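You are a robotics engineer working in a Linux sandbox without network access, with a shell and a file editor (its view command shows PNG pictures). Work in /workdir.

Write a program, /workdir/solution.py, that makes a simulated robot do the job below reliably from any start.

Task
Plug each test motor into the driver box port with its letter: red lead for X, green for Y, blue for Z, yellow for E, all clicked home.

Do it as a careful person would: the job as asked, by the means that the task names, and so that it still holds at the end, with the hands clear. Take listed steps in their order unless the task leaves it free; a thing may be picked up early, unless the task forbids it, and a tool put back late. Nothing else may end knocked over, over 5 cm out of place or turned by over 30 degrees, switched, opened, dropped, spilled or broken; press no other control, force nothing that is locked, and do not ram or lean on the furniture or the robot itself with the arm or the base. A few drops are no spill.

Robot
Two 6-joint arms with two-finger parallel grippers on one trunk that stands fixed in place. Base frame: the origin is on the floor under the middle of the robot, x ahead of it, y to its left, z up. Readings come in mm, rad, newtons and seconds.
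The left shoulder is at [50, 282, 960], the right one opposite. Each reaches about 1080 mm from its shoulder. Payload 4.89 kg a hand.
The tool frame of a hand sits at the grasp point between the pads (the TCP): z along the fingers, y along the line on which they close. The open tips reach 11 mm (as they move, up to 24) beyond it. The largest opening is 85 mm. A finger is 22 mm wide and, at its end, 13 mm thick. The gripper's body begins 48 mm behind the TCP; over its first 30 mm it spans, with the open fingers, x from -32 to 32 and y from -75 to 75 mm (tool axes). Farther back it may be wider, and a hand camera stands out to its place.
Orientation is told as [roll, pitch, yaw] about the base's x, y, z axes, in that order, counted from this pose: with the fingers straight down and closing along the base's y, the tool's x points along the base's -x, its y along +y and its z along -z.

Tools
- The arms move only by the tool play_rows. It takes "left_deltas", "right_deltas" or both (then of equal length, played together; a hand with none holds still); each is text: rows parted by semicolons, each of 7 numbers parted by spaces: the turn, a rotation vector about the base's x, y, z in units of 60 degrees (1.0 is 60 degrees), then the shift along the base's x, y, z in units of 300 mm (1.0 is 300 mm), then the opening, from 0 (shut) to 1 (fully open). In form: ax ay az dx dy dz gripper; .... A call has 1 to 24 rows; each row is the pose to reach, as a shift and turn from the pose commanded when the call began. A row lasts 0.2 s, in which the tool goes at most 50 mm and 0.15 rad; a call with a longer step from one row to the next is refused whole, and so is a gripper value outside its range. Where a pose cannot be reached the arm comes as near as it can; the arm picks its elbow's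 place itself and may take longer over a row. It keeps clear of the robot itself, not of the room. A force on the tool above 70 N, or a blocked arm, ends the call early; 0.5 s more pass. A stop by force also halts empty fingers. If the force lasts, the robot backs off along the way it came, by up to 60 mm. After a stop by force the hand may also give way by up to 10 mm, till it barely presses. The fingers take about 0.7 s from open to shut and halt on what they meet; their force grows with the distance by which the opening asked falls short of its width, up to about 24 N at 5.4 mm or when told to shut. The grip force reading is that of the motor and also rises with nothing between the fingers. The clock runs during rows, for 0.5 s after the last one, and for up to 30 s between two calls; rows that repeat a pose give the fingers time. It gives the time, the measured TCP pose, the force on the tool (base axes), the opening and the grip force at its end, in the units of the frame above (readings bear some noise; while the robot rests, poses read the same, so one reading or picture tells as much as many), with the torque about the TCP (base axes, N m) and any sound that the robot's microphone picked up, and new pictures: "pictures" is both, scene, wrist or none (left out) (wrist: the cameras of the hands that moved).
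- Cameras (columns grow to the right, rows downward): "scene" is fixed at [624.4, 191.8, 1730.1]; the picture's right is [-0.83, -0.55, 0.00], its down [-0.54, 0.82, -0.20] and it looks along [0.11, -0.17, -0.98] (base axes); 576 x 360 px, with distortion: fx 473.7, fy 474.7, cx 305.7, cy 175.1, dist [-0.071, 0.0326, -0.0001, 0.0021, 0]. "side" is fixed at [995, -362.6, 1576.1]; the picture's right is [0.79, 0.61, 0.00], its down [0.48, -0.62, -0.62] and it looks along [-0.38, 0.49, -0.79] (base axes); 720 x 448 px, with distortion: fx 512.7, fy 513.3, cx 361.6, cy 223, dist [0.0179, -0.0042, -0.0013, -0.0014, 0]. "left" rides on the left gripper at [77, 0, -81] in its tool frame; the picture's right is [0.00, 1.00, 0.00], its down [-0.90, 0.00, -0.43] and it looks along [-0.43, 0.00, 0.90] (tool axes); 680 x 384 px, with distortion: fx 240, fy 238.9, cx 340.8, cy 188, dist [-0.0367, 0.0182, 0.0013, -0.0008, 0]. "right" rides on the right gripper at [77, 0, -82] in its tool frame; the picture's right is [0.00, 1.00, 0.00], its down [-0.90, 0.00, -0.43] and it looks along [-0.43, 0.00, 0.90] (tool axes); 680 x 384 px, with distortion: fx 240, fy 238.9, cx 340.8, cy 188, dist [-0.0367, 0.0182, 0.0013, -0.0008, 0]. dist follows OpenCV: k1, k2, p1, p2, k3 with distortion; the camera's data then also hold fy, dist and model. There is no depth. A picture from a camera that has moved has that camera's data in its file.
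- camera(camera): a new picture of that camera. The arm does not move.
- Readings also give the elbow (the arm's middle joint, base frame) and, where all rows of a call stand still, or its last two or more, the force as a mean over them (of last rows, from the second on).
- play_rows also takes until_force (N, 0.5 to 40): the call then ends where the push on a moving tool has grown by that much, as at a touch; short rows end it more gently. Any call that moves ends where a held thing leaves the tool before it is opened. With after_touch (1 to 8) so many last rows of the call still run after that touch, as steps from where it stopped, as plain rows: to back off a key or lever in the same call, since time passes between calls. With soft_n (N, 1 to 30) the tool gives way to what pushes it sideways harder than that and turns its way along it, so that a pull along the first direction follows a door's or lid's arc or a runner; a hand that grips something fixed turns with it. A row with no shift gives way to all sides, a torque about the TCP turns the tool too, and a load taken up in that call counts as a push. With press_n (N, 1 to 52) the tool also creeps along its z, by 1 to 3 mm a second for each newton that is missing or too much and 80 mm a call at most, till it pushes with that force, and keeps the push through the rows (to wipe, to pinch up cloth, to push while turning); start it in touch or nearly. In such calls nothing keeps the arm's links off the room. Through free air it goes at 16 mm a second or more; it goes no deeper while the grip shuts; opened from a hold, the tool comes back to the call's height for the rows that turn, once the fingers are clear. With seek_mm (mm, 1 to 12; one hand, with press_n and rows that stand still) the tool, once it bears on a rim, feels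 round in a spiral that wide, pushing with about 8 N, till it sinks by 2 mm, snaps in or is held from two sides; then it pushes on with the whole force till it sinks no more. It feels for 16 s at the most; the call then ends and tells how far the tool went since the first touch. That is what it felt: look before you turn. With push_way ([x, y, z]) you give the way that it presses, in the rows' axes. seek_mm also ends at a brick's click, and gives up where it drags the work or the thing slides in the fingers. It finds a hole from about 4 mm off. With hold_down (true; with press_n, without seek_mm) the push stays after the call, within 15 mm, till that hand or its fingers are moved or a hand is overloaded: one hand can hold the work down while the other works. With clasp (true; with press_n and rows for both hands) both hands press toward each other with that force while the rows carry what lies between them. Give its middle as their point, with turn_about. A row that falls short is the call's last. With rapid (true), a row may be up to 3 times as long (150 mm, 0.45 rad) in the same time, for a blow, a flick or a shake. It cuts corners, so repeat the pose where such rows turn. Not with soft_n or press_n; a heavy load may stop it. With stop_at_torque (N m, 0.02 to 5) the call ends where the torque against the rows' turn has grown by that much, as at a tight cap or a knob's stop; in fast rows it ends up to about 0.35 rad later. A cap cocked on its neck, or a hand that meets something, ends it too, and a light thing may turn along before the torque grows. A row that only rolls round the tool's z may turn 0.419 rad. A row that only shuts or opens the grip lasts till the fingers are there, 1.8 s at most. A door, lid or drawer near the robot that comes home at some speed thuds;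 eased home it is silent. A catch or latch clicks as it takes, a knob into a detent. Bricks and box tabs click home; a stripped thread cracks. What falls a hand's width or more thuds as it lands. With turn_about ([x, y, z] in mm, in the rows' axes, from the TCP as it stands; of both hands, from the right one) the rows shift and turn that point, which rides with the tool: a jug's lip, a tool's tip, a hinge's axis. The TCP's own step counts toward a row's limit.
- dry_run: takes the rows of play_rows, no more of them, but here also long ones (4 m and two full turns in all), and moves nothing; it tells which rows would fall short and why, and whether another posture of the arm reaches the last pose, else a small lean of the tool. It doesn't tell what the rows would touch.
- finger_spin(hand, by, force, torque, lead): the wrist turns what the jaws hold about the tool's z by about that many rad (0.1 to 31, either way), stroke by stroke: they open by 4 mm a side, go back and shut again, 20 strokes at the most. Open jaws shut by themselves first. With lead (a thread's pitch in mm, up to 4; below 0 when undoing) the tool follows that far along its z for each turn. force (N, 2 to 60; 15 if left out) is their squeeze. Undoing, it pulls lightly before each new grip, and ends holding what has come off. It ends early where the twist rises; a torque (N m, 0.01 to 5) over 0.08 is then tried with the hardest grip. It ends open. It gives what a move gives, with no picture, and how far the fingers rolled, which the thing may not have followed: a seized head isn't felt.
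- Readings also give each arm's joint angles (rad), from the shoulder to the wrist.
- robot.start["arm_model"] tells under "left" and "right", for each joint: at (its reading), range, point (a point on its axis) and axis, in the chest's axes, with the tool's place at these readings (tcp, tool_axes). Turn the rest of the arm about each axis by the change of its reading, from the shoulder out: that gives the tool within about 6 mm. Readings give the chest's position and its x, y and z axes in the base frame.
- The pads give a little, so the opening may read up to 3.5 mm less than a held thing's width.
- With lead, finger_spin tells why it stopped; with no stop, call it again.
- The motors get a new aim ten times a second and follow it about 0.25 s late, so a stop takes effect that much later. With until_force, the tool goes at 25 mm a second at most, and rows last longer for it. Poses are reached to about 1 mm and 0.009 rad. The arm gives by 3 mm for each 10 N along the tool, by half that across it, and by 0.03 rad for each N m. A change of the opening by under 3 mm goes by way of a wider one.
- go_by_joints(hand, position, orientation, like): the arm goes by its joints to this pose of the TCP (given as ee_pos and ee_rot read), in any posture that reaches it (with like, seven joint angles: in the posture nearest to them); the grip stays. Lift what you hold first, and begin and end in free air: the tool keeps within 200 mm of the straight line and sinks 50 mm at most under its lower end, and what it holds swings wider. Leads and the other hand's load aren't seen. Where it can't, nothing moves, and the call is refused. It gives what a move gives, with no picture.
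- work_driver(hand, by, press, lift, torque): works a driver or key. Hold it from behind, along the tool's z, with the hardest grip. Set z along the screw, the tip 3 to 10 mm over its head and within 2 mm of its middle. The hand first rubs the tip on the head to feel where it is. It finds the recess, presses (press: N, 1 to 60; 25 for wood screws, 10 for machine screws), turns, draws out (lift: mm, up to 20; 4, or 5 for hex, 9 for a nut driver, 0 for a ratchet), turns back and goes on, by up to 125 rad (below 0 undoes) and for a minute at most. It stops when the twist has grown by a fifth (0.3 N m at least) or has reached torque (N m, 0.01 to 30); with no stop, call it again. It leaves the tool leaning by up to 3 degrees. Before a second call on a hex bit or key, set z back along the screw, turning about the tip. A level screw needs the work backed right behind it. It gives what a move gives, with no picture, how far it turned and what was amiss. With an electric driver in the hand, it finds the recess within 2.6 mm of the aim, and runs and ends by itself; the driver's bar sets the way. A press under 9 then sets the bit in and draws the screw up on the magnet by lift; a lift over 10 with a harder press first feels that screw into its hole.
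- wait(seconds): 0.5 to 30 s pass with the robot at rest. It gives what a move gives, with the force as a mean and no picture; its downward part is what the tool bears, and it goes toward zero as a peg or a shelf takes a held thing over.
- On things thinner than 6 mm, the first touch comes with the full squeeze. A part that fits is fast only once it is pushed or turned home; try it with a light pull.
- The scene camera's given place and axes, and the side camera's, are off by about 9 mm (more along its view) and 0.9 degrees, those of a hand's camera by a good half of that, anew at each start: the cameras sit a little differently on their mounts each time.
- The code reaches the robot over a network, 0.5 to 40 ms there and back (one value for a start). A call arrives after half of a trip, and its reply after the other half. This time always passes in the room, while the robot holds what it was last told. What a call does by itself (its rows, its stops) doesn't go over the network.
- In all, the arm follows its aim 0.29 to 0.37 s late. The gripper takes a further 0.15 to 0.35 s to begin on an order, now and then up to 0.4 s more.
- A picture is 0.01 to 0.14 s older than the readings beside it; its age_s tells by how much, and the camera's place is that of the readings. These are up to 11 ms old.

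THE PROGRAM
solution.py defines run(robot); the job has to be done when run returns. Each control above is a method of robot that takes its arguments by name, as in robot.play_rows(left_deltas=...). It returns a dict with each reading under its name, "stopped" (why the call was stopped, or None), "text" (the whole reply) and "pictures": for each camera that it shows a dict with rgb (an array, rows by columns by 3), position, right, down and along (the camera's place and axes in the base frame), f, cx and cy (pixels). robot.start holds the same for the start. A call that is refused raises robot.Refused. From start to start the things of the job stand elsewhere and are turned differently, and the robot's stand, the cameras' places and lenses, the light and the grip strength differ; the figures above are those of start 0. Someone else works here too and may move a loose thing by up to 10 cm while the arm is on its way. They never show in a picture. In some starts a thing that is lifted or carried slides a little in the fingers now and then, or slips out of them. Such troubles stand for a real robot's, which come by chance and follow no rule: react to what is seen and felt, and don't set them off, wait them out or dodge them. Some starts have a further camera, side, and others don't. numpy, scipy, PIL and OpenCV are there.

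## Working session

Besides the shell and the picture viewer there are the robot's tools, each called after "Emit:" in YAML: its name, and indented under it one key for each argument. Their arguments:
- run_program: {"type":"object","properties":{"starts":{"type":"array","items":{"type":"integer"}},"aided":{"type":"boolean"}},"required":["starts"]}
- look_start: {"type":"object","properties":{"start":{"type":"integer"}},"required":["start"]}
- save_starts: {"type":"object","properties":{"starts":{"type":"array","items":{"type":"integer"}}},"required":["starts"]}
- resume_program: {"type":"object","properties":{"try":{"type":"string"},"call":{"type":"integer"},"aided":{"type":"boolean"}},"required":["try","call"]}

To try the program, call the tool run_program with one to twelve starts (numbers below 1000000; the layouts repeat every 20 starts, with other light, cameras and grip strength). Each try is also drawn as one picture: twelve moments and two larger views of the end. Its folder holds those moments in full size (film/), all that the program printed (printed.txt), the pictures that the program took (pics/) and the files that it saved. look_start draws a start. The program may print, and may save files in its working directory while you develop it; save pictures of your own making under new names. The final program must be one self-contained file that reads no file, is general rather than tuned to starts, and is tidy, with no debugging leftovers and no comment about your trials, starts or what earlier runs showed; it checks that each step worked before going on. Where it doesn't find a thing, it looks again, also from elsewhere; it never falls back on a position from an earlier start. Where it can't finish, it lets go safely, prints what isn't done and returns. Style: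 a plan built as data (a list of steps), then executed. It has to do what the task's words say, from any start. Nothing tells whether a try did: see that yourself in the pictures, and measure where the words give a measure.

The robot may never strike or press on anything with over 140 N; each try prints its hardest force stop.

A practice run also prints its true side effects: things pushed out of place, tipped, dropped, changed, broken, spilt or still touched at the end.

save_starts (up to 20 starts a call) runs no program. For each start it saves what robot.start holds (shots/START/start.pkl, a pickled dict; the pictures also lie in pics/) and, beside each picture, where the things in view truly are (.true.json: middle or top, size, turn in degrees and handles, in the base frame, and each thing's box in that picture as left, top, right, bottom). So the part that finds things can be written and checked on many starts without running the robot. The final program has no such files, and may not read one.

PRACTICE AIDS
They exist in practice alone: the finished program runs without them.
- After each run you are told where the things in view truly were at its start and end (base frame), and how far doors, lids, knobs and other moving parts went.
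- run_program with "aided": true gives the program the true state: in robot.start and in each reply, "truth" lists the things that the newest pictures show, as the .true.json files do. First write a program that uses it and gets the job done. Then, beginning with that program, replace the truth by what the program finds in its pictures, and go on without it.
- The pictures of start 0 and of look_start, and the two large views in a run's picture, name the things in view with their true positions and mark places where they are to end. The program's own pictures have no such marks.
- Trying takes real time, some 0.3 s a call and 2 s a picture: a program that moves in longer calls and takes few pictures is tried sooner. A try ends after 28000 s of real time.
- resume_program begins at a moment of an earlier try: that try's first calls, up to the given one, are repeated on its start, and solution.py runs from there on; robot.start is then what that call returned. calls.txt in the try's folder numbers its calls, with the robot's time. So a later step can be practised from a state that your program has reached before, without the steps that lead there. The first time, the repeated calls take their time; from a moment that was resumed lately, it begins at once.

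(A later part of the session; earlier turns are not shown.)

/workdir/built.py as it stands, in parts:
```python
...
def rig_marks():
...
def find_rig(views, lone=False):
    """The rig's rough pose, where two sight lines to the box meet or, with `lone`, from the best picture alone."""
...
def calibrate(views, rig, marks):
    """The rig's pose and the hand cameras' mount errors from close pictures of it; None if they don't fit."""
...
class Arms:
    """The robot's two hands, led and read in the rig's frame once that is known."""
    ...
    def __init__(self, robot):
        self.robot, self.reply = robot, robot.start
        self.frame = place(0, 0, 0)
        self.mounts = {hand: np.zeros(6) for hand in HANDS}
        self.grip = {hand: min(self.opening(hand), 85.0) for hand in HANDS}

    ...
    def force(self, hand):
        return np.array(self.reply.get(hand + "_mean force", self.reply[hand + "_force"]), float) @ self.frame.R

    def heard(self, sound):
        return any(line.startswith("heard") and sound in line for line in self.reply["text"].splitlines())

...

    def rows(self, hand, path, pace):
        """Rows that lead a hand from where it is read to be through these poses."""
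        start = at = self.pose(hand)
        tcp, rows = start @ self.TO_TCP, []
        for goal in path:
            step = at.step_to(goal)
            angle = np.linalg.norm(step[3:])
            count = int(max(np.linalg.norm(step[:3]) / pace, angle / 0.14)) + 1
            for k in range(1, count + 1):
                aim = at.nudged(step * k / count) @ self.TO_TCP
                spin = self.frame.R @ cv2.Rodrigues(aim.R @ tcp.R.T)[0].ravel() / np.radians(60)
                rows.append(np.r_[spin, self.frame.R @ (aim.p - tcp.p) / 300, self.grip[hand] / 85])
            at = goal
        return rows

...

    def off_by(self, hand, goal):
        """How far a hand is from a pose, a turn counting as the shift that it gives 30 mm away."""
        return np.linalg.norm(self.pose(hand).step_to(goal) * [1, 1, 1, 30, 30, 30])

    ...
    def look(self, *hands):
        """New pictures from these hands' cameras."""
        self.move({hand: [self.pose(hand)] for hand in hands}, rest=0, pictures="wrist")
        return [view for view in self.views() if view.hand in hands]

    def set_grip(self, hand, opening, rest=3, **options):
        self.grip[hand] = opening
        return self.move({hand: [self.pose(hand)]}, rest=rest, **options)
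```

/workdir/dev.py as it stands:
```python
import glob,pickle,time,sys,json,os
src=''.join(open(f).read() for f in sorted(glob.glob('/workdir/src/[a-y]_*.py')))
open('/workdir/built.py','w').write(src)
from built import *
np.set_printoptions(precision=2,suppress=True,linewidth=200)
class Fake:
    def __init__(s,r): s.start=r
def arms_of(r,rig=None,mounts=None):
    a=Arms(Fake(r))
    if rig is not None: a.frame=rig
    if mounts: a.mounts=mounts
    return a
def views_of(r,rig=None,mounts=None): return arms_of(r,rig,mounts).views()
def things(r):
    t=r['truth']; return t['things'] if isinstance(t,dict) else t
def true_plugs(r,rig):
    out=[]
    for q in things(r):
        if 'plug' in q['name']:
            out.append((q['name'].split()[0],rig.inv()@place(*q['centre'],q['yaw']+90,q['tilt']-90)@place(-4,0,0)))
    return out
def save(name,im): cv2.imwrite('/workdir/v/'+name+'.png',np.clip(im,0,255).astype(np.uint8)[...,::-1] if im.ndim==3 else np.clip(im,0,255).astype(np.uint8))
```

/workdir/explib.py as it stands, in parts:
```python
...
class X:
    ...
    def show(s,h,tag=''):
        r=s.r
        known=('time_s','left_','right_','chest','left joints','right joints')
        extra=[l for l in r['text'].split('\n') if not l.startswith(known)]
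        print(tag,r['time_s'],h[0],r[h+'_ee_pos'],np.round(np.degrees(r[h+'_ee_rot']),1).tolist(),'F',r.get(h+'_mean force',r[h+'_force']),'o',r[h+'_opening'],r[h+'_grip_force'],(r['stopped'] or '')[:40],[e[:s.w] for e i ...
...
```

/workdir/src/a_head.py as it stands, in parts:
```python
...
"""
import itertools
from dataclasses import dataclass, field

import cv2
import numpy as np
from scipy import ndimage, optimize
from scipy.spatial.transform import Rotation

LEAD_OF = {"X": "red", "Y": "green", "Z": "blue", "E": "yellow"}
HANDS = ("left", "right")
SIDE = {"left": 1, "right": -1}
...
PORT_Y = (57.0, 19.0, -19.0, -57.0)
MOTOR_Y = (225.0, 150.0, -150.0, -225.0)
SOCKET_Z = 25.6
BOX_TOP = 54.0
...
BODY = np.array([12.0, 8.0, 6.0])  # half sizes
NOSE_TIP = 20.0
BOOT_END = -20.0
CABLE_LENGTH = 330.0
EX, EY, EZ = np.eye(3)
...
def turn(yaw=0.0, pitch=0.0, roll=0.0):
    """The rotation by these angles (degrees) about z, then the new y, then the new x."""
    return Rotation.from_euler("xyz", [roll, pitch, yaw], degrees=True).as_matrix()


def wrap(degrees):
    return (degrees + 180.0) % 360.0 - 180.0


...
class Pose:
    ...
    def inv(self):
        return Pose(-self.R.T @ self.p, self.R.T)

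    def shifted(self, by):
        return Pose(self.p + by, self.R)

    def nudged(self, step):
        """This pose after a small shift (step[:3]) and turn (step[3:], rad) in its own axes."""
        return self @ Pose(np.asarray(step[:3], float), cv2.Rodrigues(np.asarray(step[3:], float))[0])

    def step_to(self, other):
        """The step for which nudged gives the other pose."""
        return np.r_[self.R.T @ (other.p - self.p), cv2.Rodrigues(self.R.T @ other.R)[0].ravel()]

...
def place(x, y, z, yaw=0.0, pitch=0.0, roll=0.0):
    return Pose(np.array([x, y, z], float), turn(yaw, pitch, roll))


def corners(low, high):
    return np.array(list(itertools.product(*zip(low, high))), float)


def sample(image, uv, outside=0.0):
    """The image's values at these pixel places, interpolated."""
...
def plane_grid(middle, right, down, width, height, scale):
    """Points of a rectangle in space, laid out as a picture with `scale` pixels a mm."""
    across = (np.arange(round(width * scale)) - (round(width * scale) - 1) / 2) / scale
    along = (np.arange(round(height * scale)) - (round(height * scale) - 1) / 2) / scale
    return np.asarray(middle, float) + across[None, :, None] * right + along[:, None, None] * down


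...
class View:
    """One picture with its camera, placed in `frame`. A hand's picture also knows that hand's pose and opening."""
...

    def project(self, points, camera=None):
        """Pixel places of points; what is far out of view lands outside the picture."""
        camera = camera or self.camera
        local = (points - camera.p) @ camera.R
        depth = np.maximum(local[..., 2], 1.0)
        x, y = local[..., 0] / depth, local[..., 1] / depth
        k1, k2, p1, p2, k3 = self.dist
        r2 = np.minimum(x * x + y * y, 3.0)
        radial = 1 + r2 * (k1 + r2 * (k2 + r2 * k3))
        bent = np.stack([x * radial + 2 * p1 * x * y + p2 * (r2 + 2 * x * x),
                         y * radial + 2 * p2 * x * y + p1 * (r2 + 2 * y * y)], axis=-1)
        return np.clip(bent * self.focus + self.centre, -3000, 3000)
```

Emit:
run_program:
  starts: [40,43,46,47,48,56]
  aided: true

```text
start 40: the program ran to its end; ended at 18 s after 5 calls; force stops 0; side effects: none; picture: runs/007_start40/film.png
truly, at the start (base frame, mm): red motor lead middle [776.0, 141.0, 742.0]; red plug middle [826.0, 324.0, 746.0], turned -15.0 degrees; red plug middle [725.0, -42.0, 746.0], turned 165.0 degrees; green motor lead middle [702.0, 27.0, 742.0]; green plug middle [710.0, 217.0, 746.0], turned -2.0 degrees; green plug middle [694.0, -162.0, 746.0], turned 178.0 degrees; blue motor lead middle [863.0, 135.0, 742.0]; blue plug middle [865.0, 321.0, 746.0], turned -12.0 degrees; blue plug middle [875.0, -52.0, 746.0], turned 177.0 degrees; yellow motor lead middle [864.0, 91.0, 744.0]; yellow plug middle [881.0, 279.0, 746.0], turned -1.0 degrees; yellow plug middle [856.0, -96.0, 746.0], turned -178.0 degrees; flank rib middle [737.0, -303.0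, 778.0], turned -90.0 degrees; loin rib middle [737.0, -395.0, 773.0], turned -90.0 degrees; chest rib middle [849.0, -303.0, 781.0], turned -90.0 degrees; small tail bone middle [737.0, -467.0, 767.0], turned -90.0 degrees
truly, at the end (base frame, mm): red motor lead middle [776.0, 141.0, 742.0]; red plug middle [826.0, 324.0, 746.0], turned -15.0 degrees; red plug middle [725.0, -42.0, 746.0], turned 165.0 degrees; green motor lead middle [702.0, 27.0, 742.0]; green plug middle [710.0, 217.0, 746.0], turned -2.0 degrees; green plug middle [694.0, -162.0, 746.0], turned 178.0 degrees; blue motor lead middle [863.0, 135.0, 742.0]; blue plug middle [865.0, 321.0, 746.0], turned -12.0 degrees; blue plug middle [875.0, -52.0, 746.0], turned 177.0 degrees; yellow motor lead middle [864.0, 91.0, 744.0]; yellow plug middle [881.0, 279.0, 746.0], turned -1.0 degrees; yellow plug middle [856.0, -96.0, 746.0], turned -178.0 degrees; flank rib middle [737.0, -303.0, 778.0], turned -90.0 degrees; chest rib middle [849.0, -303.0, 781.0], turned -90.0 degrees; neck frill middle [905.0, -307.0, 780.0], turned -90.0 degrees; loin rib middle [737.0, -395.0, 773.0], turned -90.0 degrees
rough [889.9  84.2 715.6] 0.0
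pair [892.4  69.7 734.7]
None None None None (array([887.8,  69.2, 739.6]), np.float64(0.07)) ['X', 'Y', 'Z', 'E', 'Y', 'E', 'X', 'Z']

start 43: the program ran to its end; ended at 20 s after 5 calls; force stops 0; side effects: none; picture: runs/007_start43/film.png
truly, at the start (base frame, mm): red motor lead middle [757.0, 95.0, 742.0]; red plug middle [770.0, 284.0, 746.0], turned -4.0 degrees; red plug middle [744.0, -95.0, 746.0], turned 176.0 degrees; green motor lead middle [689.0, -33.0, 742.0]; green plug middle [677.0, 156.0, 746.0], turned 4.0 degrees; green plug middle [701.0, -223.0, 746.0], turned -176.0 degrees; blue motor lead middle [748.0, 213.0, 742.0]; blue plug middle [784.0, 400.0, 746.0], turned -11.0 degrees; blue plug middle [711.0, 27.0, 746.0], turned 169.0 degrees; yellow motor lead middle [792.0, -17.0, 742.0]; yellow plug middle [788.0, 173.0, 746.0], turned 1.0 degrees; yellow plug middle [796.0, -207.0, 746.0], turned -179.0 degrees; flank rib middle [687.0, -303.0, 778.0], turned -90.0 degrees; loin rib middle [687.0, -395.0, 773.0], turned -90.0 degrees; chest rib middle [799.0, -303.0, 781.0], turned -90.0 degrees; dinosaur spine middle [743.0, -425.0, 772.0], turned -90.0 degrees
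truly, at the end (base frame, mm): red motor lead middle [757.0, 95.0, 742.0]; red plug middle [770.0, 284.0, 746.0], turned -4.0 degrees; red plug middle [744.0, -95.0, 746.0], turned 176.0 degrees; green motor lead middle [689.0, -33.0, 742.0]; green plug middle [677.0, 156.0, 746.0], turned 4.0 degrees; green plug middle [701.0, -223.0, 746.0], turned -176.0 degrees; blue motor lead middle [748.0, 213.0, 742.0]; blue plug middle [784.0, 400.0, 746.0], turned -11.0 degrees; blue plug middle [711.0, 27.0, 746.0], turned 169.0 degrees; yellow motor lead middle [792.0, -17.0, 742.0]; yellow plug middle [788.0, 173.0, 746.0], turned 1.0 degrees; yellow plug middle [796.0, -207.0, 746.0], turned -179.0 degrees; flank rib middle [687.0, -303.0, 778.0], turned -90.0 degrees; chest rib middle [799.0, -303.0, 781.0], turned -90.0 degrees; neck frill middle [855.0, -307.0, 780.0], turned -90.0 degrees; loin rib middle [687.0, -395.0, 773.0], turned -90.0 degrees
rough [843.8  91.1 719.2] 0.0
pair [835.5  70.7 743.7]
None None None None (array([838.2,  70.3, 740.1]), np.float64(-0.0)) ['X', 'Y', 'Z', 'E', 'Y', 'E', 'X', 'Z']

start 46: the program ran to its end; ended at 19 s after 5 calls; force stops 0; side effects: none; picture: runs/007_start46/film.png
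truly, at the start (base frame, mm): red motor lead middle [827.0, 122.0, 742.0]; red plug middle [832.0, 312.0, 746.0], turned -1.0 degrees; red plug middle [823.0, -68.0, 746.0], turned 179.0 degrees; green motor lead middle [648.0, 102.0, 742.0]; green plug middle [663.0, 291.0, 746.0], turned -5.0 degrees; green plug middle [633.0, -88.0, 746.0], turned 175.0 degrees; blue motor lead middle [730.0, -17.0, 744.0]; blue plug middle [700.0, 166.0, 746.0], turned -3.0 degrees; blue plug middle [785.0, -197.0, 746.0], turned -167.0 degrees; yellow motor lead middle [752.0, 89.0, 742.0]; yellow plug middle [769.0, 277.0, 746.0], turned -5.0 degrees; yellow plug middle [722.0, -99.0, 746.0], turned 171.0 degrees; flank rib middle [687.0, -303.0, 778.0], turned -90.0 degrees; chest rib middle [799.0, -303.0, 781.0], turned -90.0 degrees; loin rib middle [687.0, -395.0, 773.0], turned -90.0 degrees; neck frill middle [855.0, -307.0, 780.0], turned -90.0 degrees
truly, at the end (base frame, mm): red motor lead middle [827.0, 122.0, 742.0]; red plug middle [832.0, 312.0, 746.0], turned -1.0 degrees; red plug middle [823.0, -68.0, 746.0], turned 179.0 degrees; green motor lead middle [648.0, 102.0, 742.0]; green plug middle [663.0, 291.0, 746.0], turned -5.0 degrees; green plug middle [633.0, -88.0, 746.0], turned 175.0 degrees; blue motor lead middle [730.0, -17.0, 744.0]; blue plug middle [700.0, 166.0, 746.0], turned -3.0 degrees; blue plug middle [785.0, -197.0, 746.0], turned -167.0 degrees; yellow motor lead middle [752.0, 89.0, 742.0]; yellow plug middle [769.0, 277.0, 746.0], turned -5.0 degrees; yellow plug middle [722.0, -99.0, 746.0], turned 171.0 degrees; flank rib middle [687.0, -303.0, 778.0], turned -90.0 degrees; chest rib middle [799.0, -303.0, 781.0], turned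 -90.0 degrees; neck frill middle [855.0, -307.0, 780.0], turned -90.0 degrees; loin rib middle [687.0, -395.0, 773.0], turned -90.0 degrees
rough [827.1  75.5 753.3] 0.0
pair [842.8  67.8 729.7]
None None None None (array([838.1,  69.5, 739.3]), np.float64(0.09)) ['X', 'Y', 'Z', 'E', 'Y', 'E', 'X', 'Z']

start 47: the program ran to its end; ended at 19 s after 5 calls; force stops 0; side effects: none; picture: runs/007_start47/film.png
truly, at the start (base frame, mm): red motor lead middle [788.0, 253.0, 742.0]; red plug middle [823.0, 440.0, 746.0], turned -11.0 degrees; red plug middle [768.0, 64.0, 746.0], turned 179.0 degrees; green motor lead middle [747.0, 16.0, 742.0]; green plug middle [719.0, 204.0, 746.0], turned 6.0 degrees; green plug middle [777.0, -172.0, 746.0], turned -171.0 degrees; blue motor lead middle [705.0, 194.0, 742.0]; blue plug middle [681.0, 382.0, 746.0], turned 7.0 degrees; blue plug middle [729.0, 5.0, 746.0], turned -173.0 degrees; yellow motor lead middle [797.0, 1.0, 744.0]; yellow plug middle [764.0, 186.0, 746.0], turned 10.0 degrees; yellow plug middle [853.0, -174.0, 749.0], turned -169.0 degrees; flank rib middle [687.0, -253.0, 778.0], turned -90.0 degrees; loin rib middle [687.0, -345.0, 773.0], turned -90.0 degrees; chest rib middle [799.0, -253.0, 781.0], turned -90.0 degrees; dinosaur spine middle [743.0, -375.0, 772.0], turned -90.0 degrees
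truly, at the end (base frame, mm): red motor lead middle [788.0, 253.0, 742.0]; red plug middle [823.0, 440.0, 746.0], turned -11.0 degrees; red plug middle [768.0, 64.0, 746.0], turned 179.0 degrees; green motor lead middle [747.0, 16.0, 742.0]; green plug middle [719.0, 204.0, 746.0], turned 6.0 degrees; green plug middle [777.0, -172.0, 746.0], turned -171.0 degrees; blue motor lead middle [705.0, 194.0, 742.0]; blue plug middle [681.0, 382.0, 746.0], turned 7.0 degrees; blue plug middle [729.0, 5.0, 746.0], turned -173.0 degrees; yellow motor lead middle [797.0, 1.0, 744.0]; yellow plug middle [764.0, 186.0, 746.0], turned 10.0 degrees; yellow plug middle [853.0, -174.0, 749.0], turned -169.0 degrees; flank rib middle [687.0, -253.0, 778.0], turned -90.0 degrees; chest rib middle [799.0, -253.0, 781.0], turned -90.0 degrees; neck frill middle [855.0, -257.0, 780.0], turned -90.0 degrees; loin rib middle [687.0, -345.0, 773.0], turned -90.0 degrees
rough [836.6 113.7 734. ] 0.0
pair [828.2 119.1 748.7]
None None None None (array([837.4, 119.5, 739.8]), np.float64(0.14)) ['X', 'Y', 'Z', 'E', 'Y', 'E', 'X', 'Z']

start 48: the program ran to its end; ended at 20 s after 5 calls; force stops 0; side effects: none; picture: runs/007_start48/film.png
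truly, at the start (base frame, mm): red motor lead middle [862.0, 178.0, 743.0]; red plug middle [875.0, 361.0, 746.0], turned 11.0 degrees; red plug middle [765.0, 28.0, 750.0], turned 130.0 degrees; green motor lead middle [782.0, 128.0, 742.0]; green plug middle [784.0, 318.0, 746.0], turned -1.0 degrees; green plug middle [779.0, -62.0, 746.0], turned 179.0 degrees; blue motor lead middle [728.0, -4.0, 742.0]; blue plug middle [764.0, 183.0, 746.0], turned -11.0 degrees; blue plug middle [693.0, -190.0, 746.0], turned 169.0 degrees; yellow motor lead middle [832.0, 2.0, 744.0]; yellow plug middle [792.0, 180.0, 750.0], turned 27.0 degrees; yellow plug middle [808.0, -184.0, 746.0], turned 164.0 degrees; flank rib middle [737.0, -303.0, 778.0], turned -90.0 degrees; loin rib middle [737.0, -395.0, 773.0], turned -90.0 degrees; chest rib middle [849.0, -303.0, 781.0], turned -90.0 degrees
truly, at the end (base frame, mm): red motor lead middle [862.0, 178.0, 743.0]; red plug middle [875.0, 361.0, 746.0], turned 11.0 degrees; red plug middle [765.0, 28.0, 750.0], turned 130.0 degrees; green motor lead middle [782.0, 128.0, 742.0]; green plug middle [784.0, 318.0, 746.0], turned -1.0 degrees; green plug middle [779.0, -62.0, 746.0], turned 179.0 degrees; blue motor lead middle [728.0, -4.0, 742.0]; blue plug middle [764.0, 183.0, 746.0], turned -11.0 degrees; blue plug middle [693.0, -190.0, 746.0], turned 169.0 degrees; yellow motor lead middle [832.0, 2.0, 744.0]; yellow plug middle [792.0, 180.0, 750.0], turned 27.0 degrees; yellow plug middle [808.0, -184.0, 746.0], turned 164.0 degrees; flank rib middle [737.0, -303.0, 778.0], turned -90.0 degrees; chest rib middle [849.0, -303.0, 781.0], turned -90.0 degrees; neck frill middle [905.0, -307.0, 780.0], turned -90.0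 degrees; loin rib middle [737.0, -395.0, 773.0], turned -90.0 degrees
rough [882.9  75.2 749.4] 0.0
pair [880.2  68.6 746.3]
None None None None (array([888.5,  69.8, 740. ]), np.float64(0.1)) ['X', 'Y', 'Z', 'E', 'Y', 'E', 'X', 'Z']

start 56: the program ran to its end; ended at 20 s after 5 calls; force stops 0; side effects: none; picture: runs/007_start56/film.png
truly, at the start (base frame, mm): red motor lead middle [825.0, 232.0, 744.0]; red plug middle [753.0, 407.0, 746.0], turned 18.0 degrees; red plug middle [879.0, 53.0, 746.0], turned -172.0 degrees; green motor lead middle [794.0, 4.0, 743.0]; green plug middle [674.0, 122.0, 746.0], turned 71.0 degrees; green plug middle [818.0, -175.0, 746.0], turned 172.0 degrees; blue motor lead middle [811.0, 41.0, 744.0]; blue plug middle [875.0, 219.0, 746.0], turned -19.0 degrees; blue plug middle [764.0, -143.0, 746.0], turned 169.0 degrees; yellow motor lead middle [804.0, 114.0, 745.0]; yellow plug middle [864.0, 291.0, 747.0], turned -10.0 degrees; yellow plug middle [730.0, -60.0, 746.0], turned 161.0 degrees; flank rib middle [737.0, -253.0, 778.0], turned -90.0 degrees; loin rib middle [737.0, -345.0, 773.0], turned -90.0 degrees; small tail bone middle [737.0, -417.0, 767.0], turned -90.0 degrees; chest rib middle [849.0, -253.0, 781.0], turned -90.0 degrees
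truly, at the end (base frame, mm): red motor lead middle [825.0, 232.0, 744.0]; red plug middle [753.0, 407.0, 746.0], turned 18.0 degrees; red plug middle [879.0, 53.0, 746.0], turned -172.0 degrees; green motor lead middle [794.0, 4.0, 743.0]; green plug middle [674.0, 122.0, 746.0], turned 71.0 degrees; green plug middle [818.0, -175.0, 746.0], turned 172.0 degrees; blue motor lead middle [811.0, 41.0, 744.0]; blue plug middle [875.0, 219.0, 746.0], turned -19.0 degrees; blue plug middle [764.0, -143.0, 746.0], turned 169.0 degrees; yellow motor lead middle [804.0, 114.0, 745.0]; yellow plug middle [864.0, 291.0, 747.0], turned -10.0 degrees; yellow plug middle [730.0, -60.0, 746.0], turned 161.0 degrees; flank rib middle [737.0, -253.0, 778.0], turned -90.0 degrees; chest rib middle [849.0, -253.0, 781.0], turned -90.0 degrees; neck frill middle [905.0, -257.0, 780.0], turned -90.0 degrees; loin rib middle [737.0, -345.0, 773.0], turned -90.0 degrees
rough [878.  121.5 758.4] 0.0
pair [890.  122.1 730.7]
None None None None (array([887.7, 120.3, 740.1]), np.float64(-0.08)) ['X', 'Y', 'Z', 'E', 'Y', 'E', 'X', 'Z']
```

```bash
cd /workdir; cat > src/c_leads.py <<'E'


# ---------------------------------------------------------------- the leads in pictures

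# Tints are log(red / green) and log(blue / green); DULL lies between grey and wood.
TINT = {"red": (1.04, -0.08), "green": (-0.67, -0.87), "blue": (-0.45, 0.53), "yellow": (0.12, -1.22)}
DULL = np.array([0.08, -0.18])
ROUNDING = 1.0  # of the body's edges
NOSE = (np.array([12.0, -6, -3]), np.array([NOSE_TIP, 6, 3]))
BOOT = (np.array([-26.0, -4, -4]), np.array([-12.0, 4, 4]))
INSIDE = np.array(list(itertools.product((-9, -4.5, 0, 4.5, 9), (-5, 0, 5), (-1, 4.5))), float)
BESIDE = np.array(list(itertools.product((-8, 0, 8), (-17, 17), (2,))), float)


@dataclass
class Plug:
    colour: str
    pose: Pose
    score: float = 1.0


def colour_map(view, colour):
    """For each pixel, from 0 to 1, how much it shows this lead's colour."""
    if colour not in view.cache:
        logs = np.log(view.rgb + 10)
        tint, aim = logs[..., ::2] - logs[..., 1:2] - DULL, TINT[colour] - DULL
        along, across = tint @ aim / (aim @ aim), abs(tint @ [aim[1], -aim[0]]) / (aim @ aim)
        strength = along - 3 * np.maximum(across - 0.05 - 0.3 * along, 0)
        view.cache[colour] = np.clip((strength - 0.27) / 0.3, 0, 1).astype(np.float32)
    return view.cache[colour]


def colour_at(views, colour, points):
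    """How much of the colour each view shows at these points; NaN where it can't see them."""
    pixels = [view.project(points) for view in views]
    return np.array([np.where(sample(view.open, uv) > 0.5, sample(colour_map(view, colour), uv), np.nan)
                     for view, uv in zip(views, pixels)])


def agreed(values):
    """The least of the views' values; 0 where none has one."""
    return np.nan_to_num(np.fmin.reduce(values, axis=0))


def behind(box, eye, points):
    """Which points a box (low and high corner) hides from an eye."""
    line = points - eye
    cuts = (np.array(box)[:, None] - eye) / np.where(abs(line) < 1e-9, 1e-9, line)
    enter, leave = cuts.min(axis=0).max(axis=-1), cuts.max(axis=0).min(axis=-1)
    return (enter < leave) & (enter < 1)


def outline(view, pose):
    """Points (plug's frame) on the body's outline in a view, with their pixel places and outward directions."""
    eye, core = pose.inv()(view.camera.p), BODY - ROUNDING
    points, runs = [], []
    for axis in range(3):
        a, b = (axis + 1) % 3, (axis + 2) % 3
        for sign_a, sign_b in itertools.product((-1, 1), repeat=2):
            if (sign_a * eye[a] > core[a]) != (sign_b * eye[b] > core[b]):
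                for t in np.linspace(-0.8, 0.8, round(core[axis] * 0.8) + 1):
                    points.append(core * np.roll([t, sign_a, sign_b], axis))
                    runs.append(np.eye(3)[axis])
    points, runs = np.array(points), np.array(runs)
    pixels = view.project(pose(points))
    run = view.project(pose(points + runs)) - pixels
    length = np.linalg.norm(run, axis=1)
    out = run[:, ::-1] * [1, -1] / np.maximum(length, 1e-6)[:, None]
    out *= np.sign(((pixels - view.project(pose.p)) * out).sum(axis=1))[:, None]
    keep = ~behind(NOSE, eye, points) & ~behind(BOOT, eye, points) & (length > 0.3 * length.max())
    return points[keep], pixels[keep], out[keep]


def find_edges(view, colour, pose, reach, held):
    """Where the coloured body's edge lies, within `reach` mm of the outline at this pose."""
    points, pixels, out = outline(view, pose)
    scale = view.focus[0] / np.linalg.norm(pose.p - view.camera.p)
    pixels = pixels + out * ROUNDING * scale
    half = max(round(reach * scale * 2), 2)
    steps = np.arange(-half - 5, half + 6) / 2
    profile = sample(colour_map(view, colour), pixels[:, None] + steps[:, None] * out[:, None])
    drop = ndimage.correlate1d(profile, np.r_[np.ones(5), 0, -np.ones(5)] / 5, axis=1)[:, 5:-5]
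    best = np.argmax(drop - 0.15 * abs(steps[5:-5]) / steps[-6], axis=1)
    found, good = pixels + steps[5 + best, None] * out, drop.max(axis=1) > 0.4
    # The edge is then set where half of the colour is gone, which is the same place on any background.
    for _ in range(2):
        rgb = sample(view.rgb, found[:, None] + np.arange(-2.5, 2.6, 0.5)[:, None] * out[:, None])
        chroma = rgb - rgb.mean(axis=2, keepdims=True)
        outer = chroma[:, -2:].mean(axis=1, keepdims=True)
        contrast = chroma[:, :2].mean(axis=1, keepdims=True) - outer
        share = ((chroma - outer) * contrast).sum(axis=2) / ((contrast ** 2).sum(axis=2) + 1)
        found = found + (np.clip(share, 0, 1).mean(axis=1) - 0.5)[:, None] * 5.5 * out
    if not held:
        good &= sample(view.open, found + 2 * out) > 0.5
    return points[good], (found - out * ROUNDING * scale)[good], out[good]


def fit_plug(views, colour, pose, spread, prior=None, held=False):
    """The pose that fits the body's outline to the pictures, within a spread (mm, degrees) of the prior."""
    prior, spread = prior or pose, np.r_[spread[:3], np.radians(spread[3:])]
    for reach in (4.0, 2.0, 1.0):
        edges = [(view, *find_edges(view, colour, pose, reach, held)) for view in views]

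        def misfit(step):
            moved = prior.nudged(step)
            off = [((view.project(moved(points)) - found) * out).sum(axis=1) for view, points, found, out in edges]
            return np.r_[np.arcsinh(np.concatenate(off) / (0.25 * reach)) * 0.4 * reach, step / spread]

        pose = prior.nudged(optimize.least_squares(misfit, prior.step_to(pose), x_scale=spread, xtol=1e-3).x)
    return pose


def likeness(views, colour, poses):
    """For each pose, how well the body is filled with its colour, and how well a white nose and a black boot show."""
    points = np.array([pose(np.vstack([INSIDE, BESIDE])) for pose in poses])
    shown = colour_at(views, colour, points)
    fill = agreed(shown[..., :len(INSIDE)]).mean(axis=1) - 0.5 * agreed(shown[..., len(INSIDE):]).mean(axis=1)
    tips = np.array([pose([[17.5, -2.5, 2], [17.5, 2.5, 2], [-16, 0, 1.5], [-18, 0, 1]]) for pose in poses])
    white, black = [], []
    for view in views:
        level = np.median(sample(view.rgb, view.project(points[:, :len(INSIDE)])).max(axis=2), axis=1) + 10
        pixels = view.project(tips)
        rgb = sample(view.rgb, pixels) / level[:, None, None]
        seen = sample(view.open, pixels) > 0.5
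        white.append((np.clip((rgb.min(axis=2) - 0.55) / 0.3, 0, 1) * seen)[:, :2].mean(axis=1))
        black.append((np.clip((0.7 - rgb.max(axis=2)) / 0.3, 0, 1) * seen)[:, 2:].mean(axis=1))
    return fill, (np.max(white, axis=0) + np.max(black, axis=0)) / 2


def search_plug(views, colour, poses):
    fill, ends = likeness(views, colour, poses)
    return poses[int(np.argmax(fill + 0.4 * ends))]


def find_plugs(views, colour):
    """The lead's plugs that show in these pictures of the whole work area: two at most."""
    grids = np.array([plane_grid([-115, 0, z], -EY, -EX, 840, 380, 0.5) for z in (8, 17, 26, 36)])
    solid = ndimage.uniform_filter(agreed(colour_at(views, colour, grids)), (1, 6, 6))
    solid[ndimage.uniform_filter(solid, (1, 25, 25)) > 0.55] = 0
    plugs = []
    for _ in range(6):
        best = np.unravel_index(np.argmax(solid), solid.shape)
        if solid[best] < 0.55:
            break
        x, y, z = grids[best]
        solid[:, np.linalg.norm(grids[0, ..., :2] - [x, y], axis=-1) < 15] = 0
        pose = search_plug(views, colour, [place(x, y, z - 2, yaw) @ place(along, 0, 0)
                                           for yaw in range(-180, 180, 12) for along in (-4, 0, 4)])
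        pose = fit_plug(views, colour, pose, (6, 6, 6, 15, 12, 20))
        (fill, _), (ends, turned) = likeness(views, colour, [pose, pose @ place(0, 0, 0, 180)])
        if turned > ends:
            pose, ends = pose @ place(0, 0, 0, 180), turned
        if fill > 0.55 and ends > 0.25 and all(np.linalg.norm(pose.p - other.pose.p) > 12 for other in plugs):
            plugs.append(Plug(colour, pose, fill + 0.5 * ends))
    return sorted(plugs, key=lambda plug: -plug.score)[:2]
E
cat > t7.py <<'E'
from dev import *
def load(d):
    rec=pickle.load(open(d+'/rec.pkl','rb'))
    c=pickle.load(open(d+'/cal.pkl','rb'))
    rig,mounts=c if len(c)==2 else (Pose(c[0],c[1]),c[2])
    return rec,rig,mounts
def eul(p): return Rotation.from_matrix(p.R).as_euler('xyz',degrees=True)
if __name__=='__main__':
  E=[]
  for d in sorted(glob.glob('runs/00[67]*')):
    rec,rig,mounts=load(d)
    r=rec[-1]; V=views_of(r,rig,mounts); T=true_plugs(r,rig); t=time.time()
    P=[p for c in TINT for p in find_plugs(V,c)]
    print(d,len(P),len(T),round(time.time()-t,1),np.array([p.score for p in P]))
    for c,q in T:
        m=[p for p in P if p.colour==c and np.linalg.norm(p.pose.p-q.p)<12]
        if not m: print('   missed',c,q.p,q.heading); continue
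        s=q.step_to(m[0].pose); s[3:]=np.degrees(s[3:]); E.append(s)
        if (abs(s)>[2,2,2,10,8,6]).any(): print('   off',c,q.p,round(q.heading),s)
  print(np.mean(E,0),np.std(E,0))
E
python t7.py
```

```text
runs/006_start21 8 8 2.9 [1.48 1.44 1.5  1.47 1.49 1.47 1.47 1.43]
   off yellow [  -7.09 -182.79    5.76] -88 [ 0.13  1.27 -0.83  6.74 -9.55 -2.79]
runs/006_start22 8 8 2.4 [1.5  1.09 1.5  1.44 1.5  1.47 1.47 1.25]
   off red [ -15.1  -137.03    6.73] -89 [ -3.66  -9.31   5.86  15.33   0.8  -95.33]
runs/006_start24 8 8 2.5 [1.49 1.47 1.5  1.5  1.5  1.49 1.48 1.4 ]
   off green [ -22.64 -166.66    7.  ] -21 [-1.48 -0.39 -0.51 -2.28  9.53 -0.96]
   off blue [-137.75  -65.57    6.28] -98 [-0.75 -0.76  0.4  -0.36  8.04  1.73]
runs/006_start27 8 8 2.3 [1.5  1.47 1.5  1.39 1.5  1.46 1.41 1.37]
   off red [-70.76 -52.93   6.71] -89 [-0.23  0.58 -1.02 10.42  2.25  0.98]
   off yellow [  11.45 -290.25   11.82] -83 [  0.14   1.23  -2.59  -0.65 -33.14   0.21]
runs/007_start40 8 8 2.3 [1.49 1.48 1.49 1.47 1.5  1.48 1.5  1.44]
runs/007_start43 8 8 2.6 [1.47 1.45 1.5  1.49 1.5  1.47 1.5  1.48]
   off red [-68.46 209.74   5.88] 86 [  1.57   0.23  -1.66   7.49 -12.6    6.6 ]
   missed green [-137.42 -289.29    5.88] -85.99570497317086
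runs/007_start46 8 8 2.2 [1.49 1.48 1.47 1.47 1.5  1.47 1.47 1.41]
   off red [ -5.76 238.52   6.72] 89 [ -0.75   1.03  -0.34 -10.13   1.19  -2.84]
   off green [-204.96 -153.18    6.72] -95 [ 0.75 -0.28 -2.02  0.25 -3.5   0.56]
runs/007_start47 8 8 1.7 [1.5  1.47 1.5  1.48 1.5  1.47 1.46 1.46]
   off red [-14.37 316.65   6.18] 79 [-2.15  2.06  1.04 -6.01  0.81 -2.03]
   off red [-69.42 -51.29   6.18] -91 [-0.09 -0.75  0.43 11.81 10.31  4.14]
   off green [ -61.68 -287.36    6.18] -81 [-0.42 -0.58  0.36 10.81  4.47  3.86]
   off yellow [  14.19 -289.63    9.94] -79 [ -0.68  -0.15  -1.34   2.46 -15.91   3.92]
runs/007_start48 8 8 1.9 [1.5  1.5  1.5  1.47 1.5  1.46 1.49 1.46]
   off red [-120.56  -38.97   10.12] -140 [-0.51  0.4  -0.07 -0.04 -8.06  0.76]
runs/007_start56 8 8 2.4 [1.5  1.46 1.5  1.46 1.5  1.47 1.48 1.47]
   missed red [-133.89  282.72    5.89] 108.0833997657786
[-0.31 -0.07 -0.21 -0.17 -0.03 -1.1 ] [ 0.76  1.27  1.11  5.12  5.91 10.91]
```

```bash
cd /workdir; cat > viz.py <<'E'
from dev import *
def crop(v,pose,colour=None,size=50,zoom=5,held=False,true=None):
    c=v.project(pose.p); o=np.round(c-size/2).astype(int)
    im=cv2.warpAffine(v.rgb,np.array([[zoom,0,-o[0]*zoom+zoom/2-.5],[0,zoom,-o[1]*zoom+zoom/2-.5]],float),(size*zoom,size*zoom),flags=cv2.INTER_CUBIC)
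    im=np.clip(im,0,255).astype(np.uint8).copy()
    f=lambda uv:tuple(np.round((uv-o)*zoom+zoom/2-.5).astype(int))
    for P,col in((pose,(255,255,255)),(true,(0,255,255))):
        if P is None: continue
        C=v.project(P(corners(-BODY,BODY)))
        for i in range(8):
            for b in(1,2,4):
                if not i&b: cv2.line(im,f(C[i]),f(C[i|b]),col,1)
        cv2.circle(im,f(v.project(P([20,0,0]))),3,col,1)
    if colour:
        pts,found,out=find_edges(v,colour,pose,1.0,held)
        for p in found+out*ROUNDING*v.focus[0]/np.linalg.norm(pose.p-v.camera.p): cv2.circle(im,f(p),2,(255,0,255),-1)
    return im
def sheet(name,ims,n=6):
    ims=ims+[np.zeros_like(ims[0])]*(-len(ims)%n)
    save(name,np.vstack([np.hstack(ims[i:i+n]) for i in range(0,len(ims),n)]))
E
cat > t8.py <<'E'
from viz import *
from t7 import load
ims=[]
for d,c,y in [('007_start43','green',-289),('007_start56','red',282),('006_start22','red',-137),('007_start43','red',209),('007_start47','red',-51),('007_start47','yellow',-289)]:
    rec,rig,mounts=load('runs/'+d); r=rec[-1]; V=views_of(r,rig,mounts)
    q=min([q for cc,q in true_plugs(r,rig) if cc==c],key=lambda q:abs(q.p[1]-y))
    p=min(find_plugs(V,c),key=lambda p:np.linalg.norm(p.pose.p-q.p)); print(p.pose.p,q.p)
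    ims+=[crop(v,p.pose,c,size=44) for v in V]
sheet('fits',ims)
E
python t8.py
```

```text
[-141.31 -274.33   30.18] [-137.42 -289.29    5.88]
[-136.16  268.22   30.45] [-133.89  282.72    5.89]
[ -24.48 -133.56   12.59] [ -15.1  -137.03    6.73]
[-68.58 211.32   4.22] [-68.46 209.74   5.88]
[-70.17 -51.19   6.61] [-69.42 -51.29   6.18]
[  13.87 -288.76    8.75] [  14.19 -289.63    9.94]
```

View /workdir/v/fits.png

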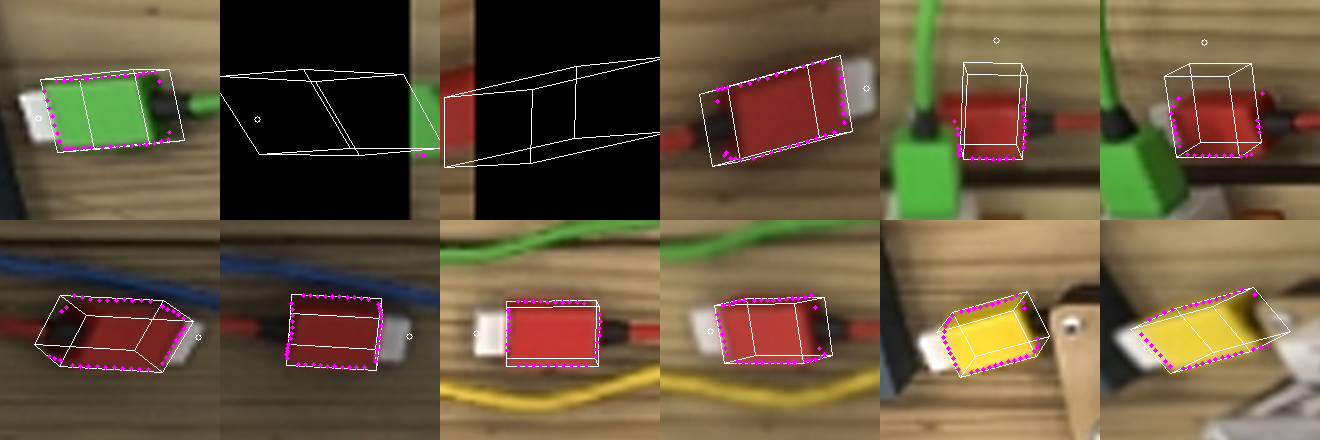

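```bash
cd /workdir; python - <<'E'
s=open('src/c_leads.py').read()
s=s.replace("    solid[ndimage.uniform_filter(solid, (1, 25, 25)) > 0.55] = 0\n","    solid[ndimage.uniform_filter(solid, (1, 25, 25)) > 0.55] = 0\n    solid -= 0.004 * grids[..., 2]\n")
s=s.replace("if solid[best] < 0.55:","if solid[best] < 0.45:")
s=s.replace("(6, 6, 6, 15, 12, 20))","(6, 6, 4, 3, 4, 20))")
s+='''

def trace_cable(views, colour, start, end=None):
    """Points 5 mm apart along a lead's cable, from one place to another or else as far as the cable shows."""
    grid = plane_grid([-115, 0, 3], -EY, -EX, 840, 380, 0.4)
    values = colour_at(views, colour, grid)
    shown = np.nansum(values, axis=0) / np.maximum(np.isfinite(values).sum(axis=0), 1)
    cost, index = 1 / (0.04 + shown.ravel()), np.arange(shown.size).reshape(shown.shape)
    pairs = [(index[:, :-1], index[:, 1:]), (index[:-1], index[1:]), (index[:-1, :-1], index[1:, 1:]),
             (index[:-1, 1:], index[1:, :-1])]
    a, b = (np.concatenate([pair[k].ravel() for pair in pairs]) for k in (0, 1))
    places = grid.reshape(-1, 3)
    weights = np.linalg.norm(places[a] - places[b], axis=1) * (cost[a] + cost[b]) / 2

    def nearest(point):
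        return int(np.argmin(np.linalg.norm(places[:, :2] - point[:2], axis=1)))

    far, before = csgraph.dijkstra(coo_matrix((weights, (a, b)), (shown.size,) * 2).tocsr(), False, nearest(start), True)
    chain = [int(np.argmax(far * (shown.ravel() > 0.45) * (far < 1100))) if end is None else nearest(end)]
    while before[chain[-1]] >= 0:
        chain.append(before[chain[-1]])
    path = ndimage.gaussian_filter1d(places[chain[::-1]], 2.0, axis=0, mode="nearest")
    along = np.r_[0, np.cumsum(np.linalg.norm(np.diff(path, axis=0), axis=1))]
    return np.array([np.interp(np.arange(0, along[-1], 5.0), along, axis) for axis in path.T]).T


def lead_pixels(views, colours, points):
    """For each view, how many of these points show one of the colours."""
    return np.max([np.nan_to_num(colour_at(views, colour, points)) > 0.5 for colour in colours], axis=0).sum(axis=-1)


def cables_at(views, colour, pose, length, inner, outer, height):
    """Whether another lead shows, in all views, in the strips on both sides of a pose's x axis."""
    strips = np.mgrid[length[0]:length[1] + 1:2.0, inner:outer + 1:1.5, height:height + 1].reshape(3, -1).T
    points = pose(np.vstack([strips, strips * [1, -1, 1]]))
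    seeing = [view for view in views if sample(view.open, view.project(points)).mean() > 0.6]
    return bool(seeing) and lead_pixels(seeing, [other for other in TINT if other != colour], points).min() >= 3
'''
open('src/c_leads.py','w').write(s)

s=open('src/a_head.py').read()
s=s.replace("from scipy import ndimage, optimize\n","from scipy import ndimage, optimize\nfrom scipy.sparse import coo_matrix, csgraph\n")
s=s.replace("from dataclasses import dataclass, field\n","from dataclasses import dataclass\nfrom functools import lru_cache\n")
open('src/a_head.py','w').write(s)

s=open('src/e_arms.py').read()
a=s.index("    def rows(self"); b=s.index("    def off_by(")
s=s[:a]+'''    def strain(self, hand, pose):
        """How hard a pose is for an arm: 0 when easy, 1 at the end of its reach, its wrist's turn or the free room."""
        foot = np.add(self.reply["chest position"], self.robot.start["arm_model"][hand]["point"][0])
        at = self.frame @ pose
        wrist = at([0, 0, 266.0]) - foot
        bearing = np.degrees(np.arctan2(wrist[1], wrist[0]) + SIDE[hand] * np.arcsin(127.0 / np.hypot(*wrist[:2])))
        across = turn(bearing) @ EY
        link = np.cross(across, at.R[:, 2])
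        forearm_end = wrist + SIDE[hand] * 127.0 * across - 100.0 * link / np.linalg.norm(link)
        return max((np.linalg.norm(forearm_end) - 745) / 60, (abs(at.heading - bearing) - 125) / 35,
                   (abs(self.frame.inv()(foot + forearm_end)[1]) - 405) / 40, 0.0)

    def row(self, hand, aim):
        """The row that takes a hand from where it is read to be to a pose."""
        now, aim = self.pose(hand) @ self.TO_TCP, aim @ self.TO_TCP
        spin = self.frame.R @ cv2.Rodrigues(aim.R @ now.R.T)[0].ravel() / np.radians(60)
        return " ".join(f"{v:.5f}" for v in (*spin, *(self.frame.R @ (aim.p - now.p) / 300), self.grip[hand] / 85))

    def move(self, paths, pace=42.0, rest=1, **options):
        """Lead hands in step through their poses, `pace` mm a row, and rest for some rows. Tells why it was stopped."""
        at, track = {hand: self.pose(hand) for hand in paths}, []
        for goals in zip(*paths.values()):
            steps = {hand: at[hand].step_to(goal) for hand, goal in zip(paths, goals)}
            count = int(max(max(np.linalg.norm(s[:3]) / pace, np.linalg.norm(s[3:]) / 0.13) for s in steps.values())) + 1
            track += [{hand: at[hand].nudged(steps[hand] * (k + 1) / count) for hand in paths} for k in range(count)]
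            at = dict(zip(paths, goals))
        track += track[-1:] * rest
        calls = np.array_split(track, (len(track) + 23) // 24)
        for part in calls:
            rows = {hand + "_deltas": "; ".join(self.row(hand, aims[hand]) for aims in part) for hand in paths}
            wanted = {name: value for name, value in options.items() if name != "pictures" or part is calls[-1]}
            self.reply = self.robot.play_rows(**rows, **wanted)
            self.pops += self.heard("pop")
            trace(self, paths, options)  #DBG
            if self.reply["stopped"]:
                break
        return self.reply["stopped"]

'''+s[b:]
s=s.replace("        self.frame = place(0, 0, 0)\n","        self.frame = place(0, 0, 0)\n        self.pops = 0\n")
open('src/e_arms.py','w').write(s)
E
cat > src/f_grasps.py <<'E'


# ---------------------------------------------------------------- where the fingers can go

RIG_BOXES = [((1, -266, 0), (115, 266, 12)), ((0, -81, 0), (71, 81, BOX_TOP))]
RIG_BOXES += [((x0, y - half, 0), (x1, y + half, top)) for y in MOTOR_Y
              for x0, x1, half, top in ((0, 12, 12, 37), (6, 60, 28, 16), (11, 55, 22, 59), (23, 41, 9, 86))]
WORK_AREA = (np.array([-215.0, -285.0]), np.array([-45.0, 285.0]))


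@dataclass
class Socket:
    name: str
    colour: str
    y: float
    clicked: bool = False

    @property
    def seat(self):
        """The pose of a plug that is home."""
        return place(-BODY[0], self.y, SOCKET_Z)

    def holds(self, pose):
        """Whether a plug at this pose has its nose in the socket."""
        return bool((abs(self.seat.inv()(pose.p)) < [8, 4, 5]).all()) and abs(pose.heading) < 20


@dataclass
class Grasp:
    """A way to take hold: `kind` is "sides" or "ends" of a plug's body, or "cable". `path` moves what is held aside."""
    kind: str
    hand: str
    pose: Pose
    opening: float
    cost: float
    path: list = None


@lru_cache
def hand_points(opening):
    """Points on the outside of a hand, in its own frame."""
    gap = opening / 2
    profile = np.array([(11, gap, 12), (11, gap, 0), (11, gap + 6.5, 0), (11, gap + 6.5, 7), (11, gap + 13, 8),
                        (11, gap + 13, 40), (13, gap + 30, 42), (18, gap + 31, 60), (19, 70, 95), (19, 72, 122)])
    edge = np.vstack([np.linspace(a, b, int(np.linalg.norm(b - a) / 6) + 1, endpoint=False)
                      for a, b in zip(profile, profile[1:])])
    fingers = [edge * [across, side, 1] for across in (-1, -0.33, 0.33, 1) for side in (-1, 1)]
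    return np.vstack(fingers + [np.mgrid[-97:56:19.0, -45:46:15.0, 104:105].reshape(3, -1).T])


def distance_to(boxes, points):
    """The least distance from points to boxes; below zero inside one."""
    boxes = np.array(boxes, float)
    out = np.maximum(boxes[:, None, 0] - points, points - boxes[:, None, 1])
    return (np.linalg.norm(np.maximum(out, 0), axis=2) + np.minimum(out.max(axis=2), 0)).min()


def lowered(pose, opening, floor):
    """The hand's pose moved up or down till its lowest point is at this height."""
    return pose.shifted(EZ * (floor - pose(hand_points(opening))[:, 2].min()))


def levelled(pose):
    """A lying plug's pose without the small tilts that pictures can't tell."""
    pitch = np.degrees(np.arcsin(-pose.R[2, 0]))
    return place(*pose.p[:2], pose.p[2] if pose.p[2] > 8 else BODY[2], pose.heading, pitch if abs(pitch) > 6 else 0)


def outside(point):
    """How far a place lies outside the work area."""
    return np.linalg.norm(point[:2] - np.clip(point[:2], *WORK_AREA))


def cheapest(options):
    return min((option for option in options if option), key=lambda option: option.cost, default=None)


class Scene:
    """What the last pictures show of the leads, and the grasps that it leaves room for."""

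    def __init__(self, arms, sockets, views, loose):
        self.arms, self.sockets, self.views, self.loose = arms, sockets, views, loose
        self.boxes = RIG_BOXES + [((x0, s.y - half, 0), (0, s.y + half, top)) for s in sockets if s.clicked
                                  for x0, half, top in ((-33, 8, 32), (-50, 3, 27))]

    def room(self, pose, opening, but=None):
        """How near a hand at this pose comes to the rig or to a plug other than `but`."""
        points = pose(hand_points(opening))
        near = [plug for plug in self.loose if plug is not but and np.linalg.norm(plug.pose.p - pose.p) < 70]
        return min([distance_to(self.boxes, points)]
                   + [distance_to([((BOOT_END, -8, -40), (NOSE_TIP, 8, 6))], plug.pose.inv()(points)) for plug in near])

    def covered(self, plug):
        """Whether another lead's cable lies across a plug, where the fingers would catch it."""
        def shows(length, inner, outer, height):
            return cables_at(self.views, plug.colour, levelled(plug.pose), length, inner, outer, height)

        over_an_end = shows((13, 19), 0, 3, 5) or shows((-20, -13), 0, 1, 5)
        return shows((-11, 9), 0, 4, 8) or (over_an_end and shows((-13, 9), 10, 19, 4))

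    def by_sides(self, plug, socket, hands=HANDS, at=None):
        """The best grasp for bringing a plug to a socket, or for doing so if it lay `at` another pose."""
        lying = at or levelled(plug.pose)
        beside = cables_at(self.views, plug.colour, lying, (-14, 12), 10, 20, -4)
        floor = max(lying.p[2] - 4.5, 5.0 if beside else 1.5)
        options = []
        for lean, roll, opening in itertools.product((20, 12, 28), (0, -8, 8), (27.0, 22.0)):
            hold = place(-1.5, 0, 0, 0, -lean, roll)
            pose = lowered(lying @ hold, opening, floor)
            room = self.room(pose, opening, plug)
            for hand in hands if room > 2 else ():
                strain = max(self.arms.strain(hand, p) for p in (pose, socket.seat @ place(0, 0, 0, 0, -lean)))
                awkward = abs(lean - (12 if beside else 20)) / 20 + abs(roll) / 8 + (opening < 25) / 2 + beside
                crossing = max(-SIDE[hand] * (pose.p[1] + socket.y), 0) / 200
                if strain < 1:
                    options.append(Grasp("sides", hand, pose, opening, awkward + crossing + strain + 4 / room))
        return cheapest(options)

    def resting_cost(self, plug, socket, pose):
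        """How unfit a place is for leaving a plug there, to be taken by its sides next."""
        room = min(self.room(lowered(pose @ place(-1.5, 0, 0, 0, -20), 27.0, 1.5), 27.0, plug),
                   *(np.linalg.norm(other.pose.p - pose.p) - 30 for other in self.loose if other is not plug), 12)
        cables = cables_at(self.views, plug.colour, pose, (-20, 20), 0, 22, -4)
        seated = [s for s in self.sockets if s.colour == plug.colour and s.clicked]
        taut = max([np.linalg.norm(pose([BOOT_END, 0, 0]) - [-50, s.y, 0]) - CABLE_LENGTH + 50 for s in seated] + [0])
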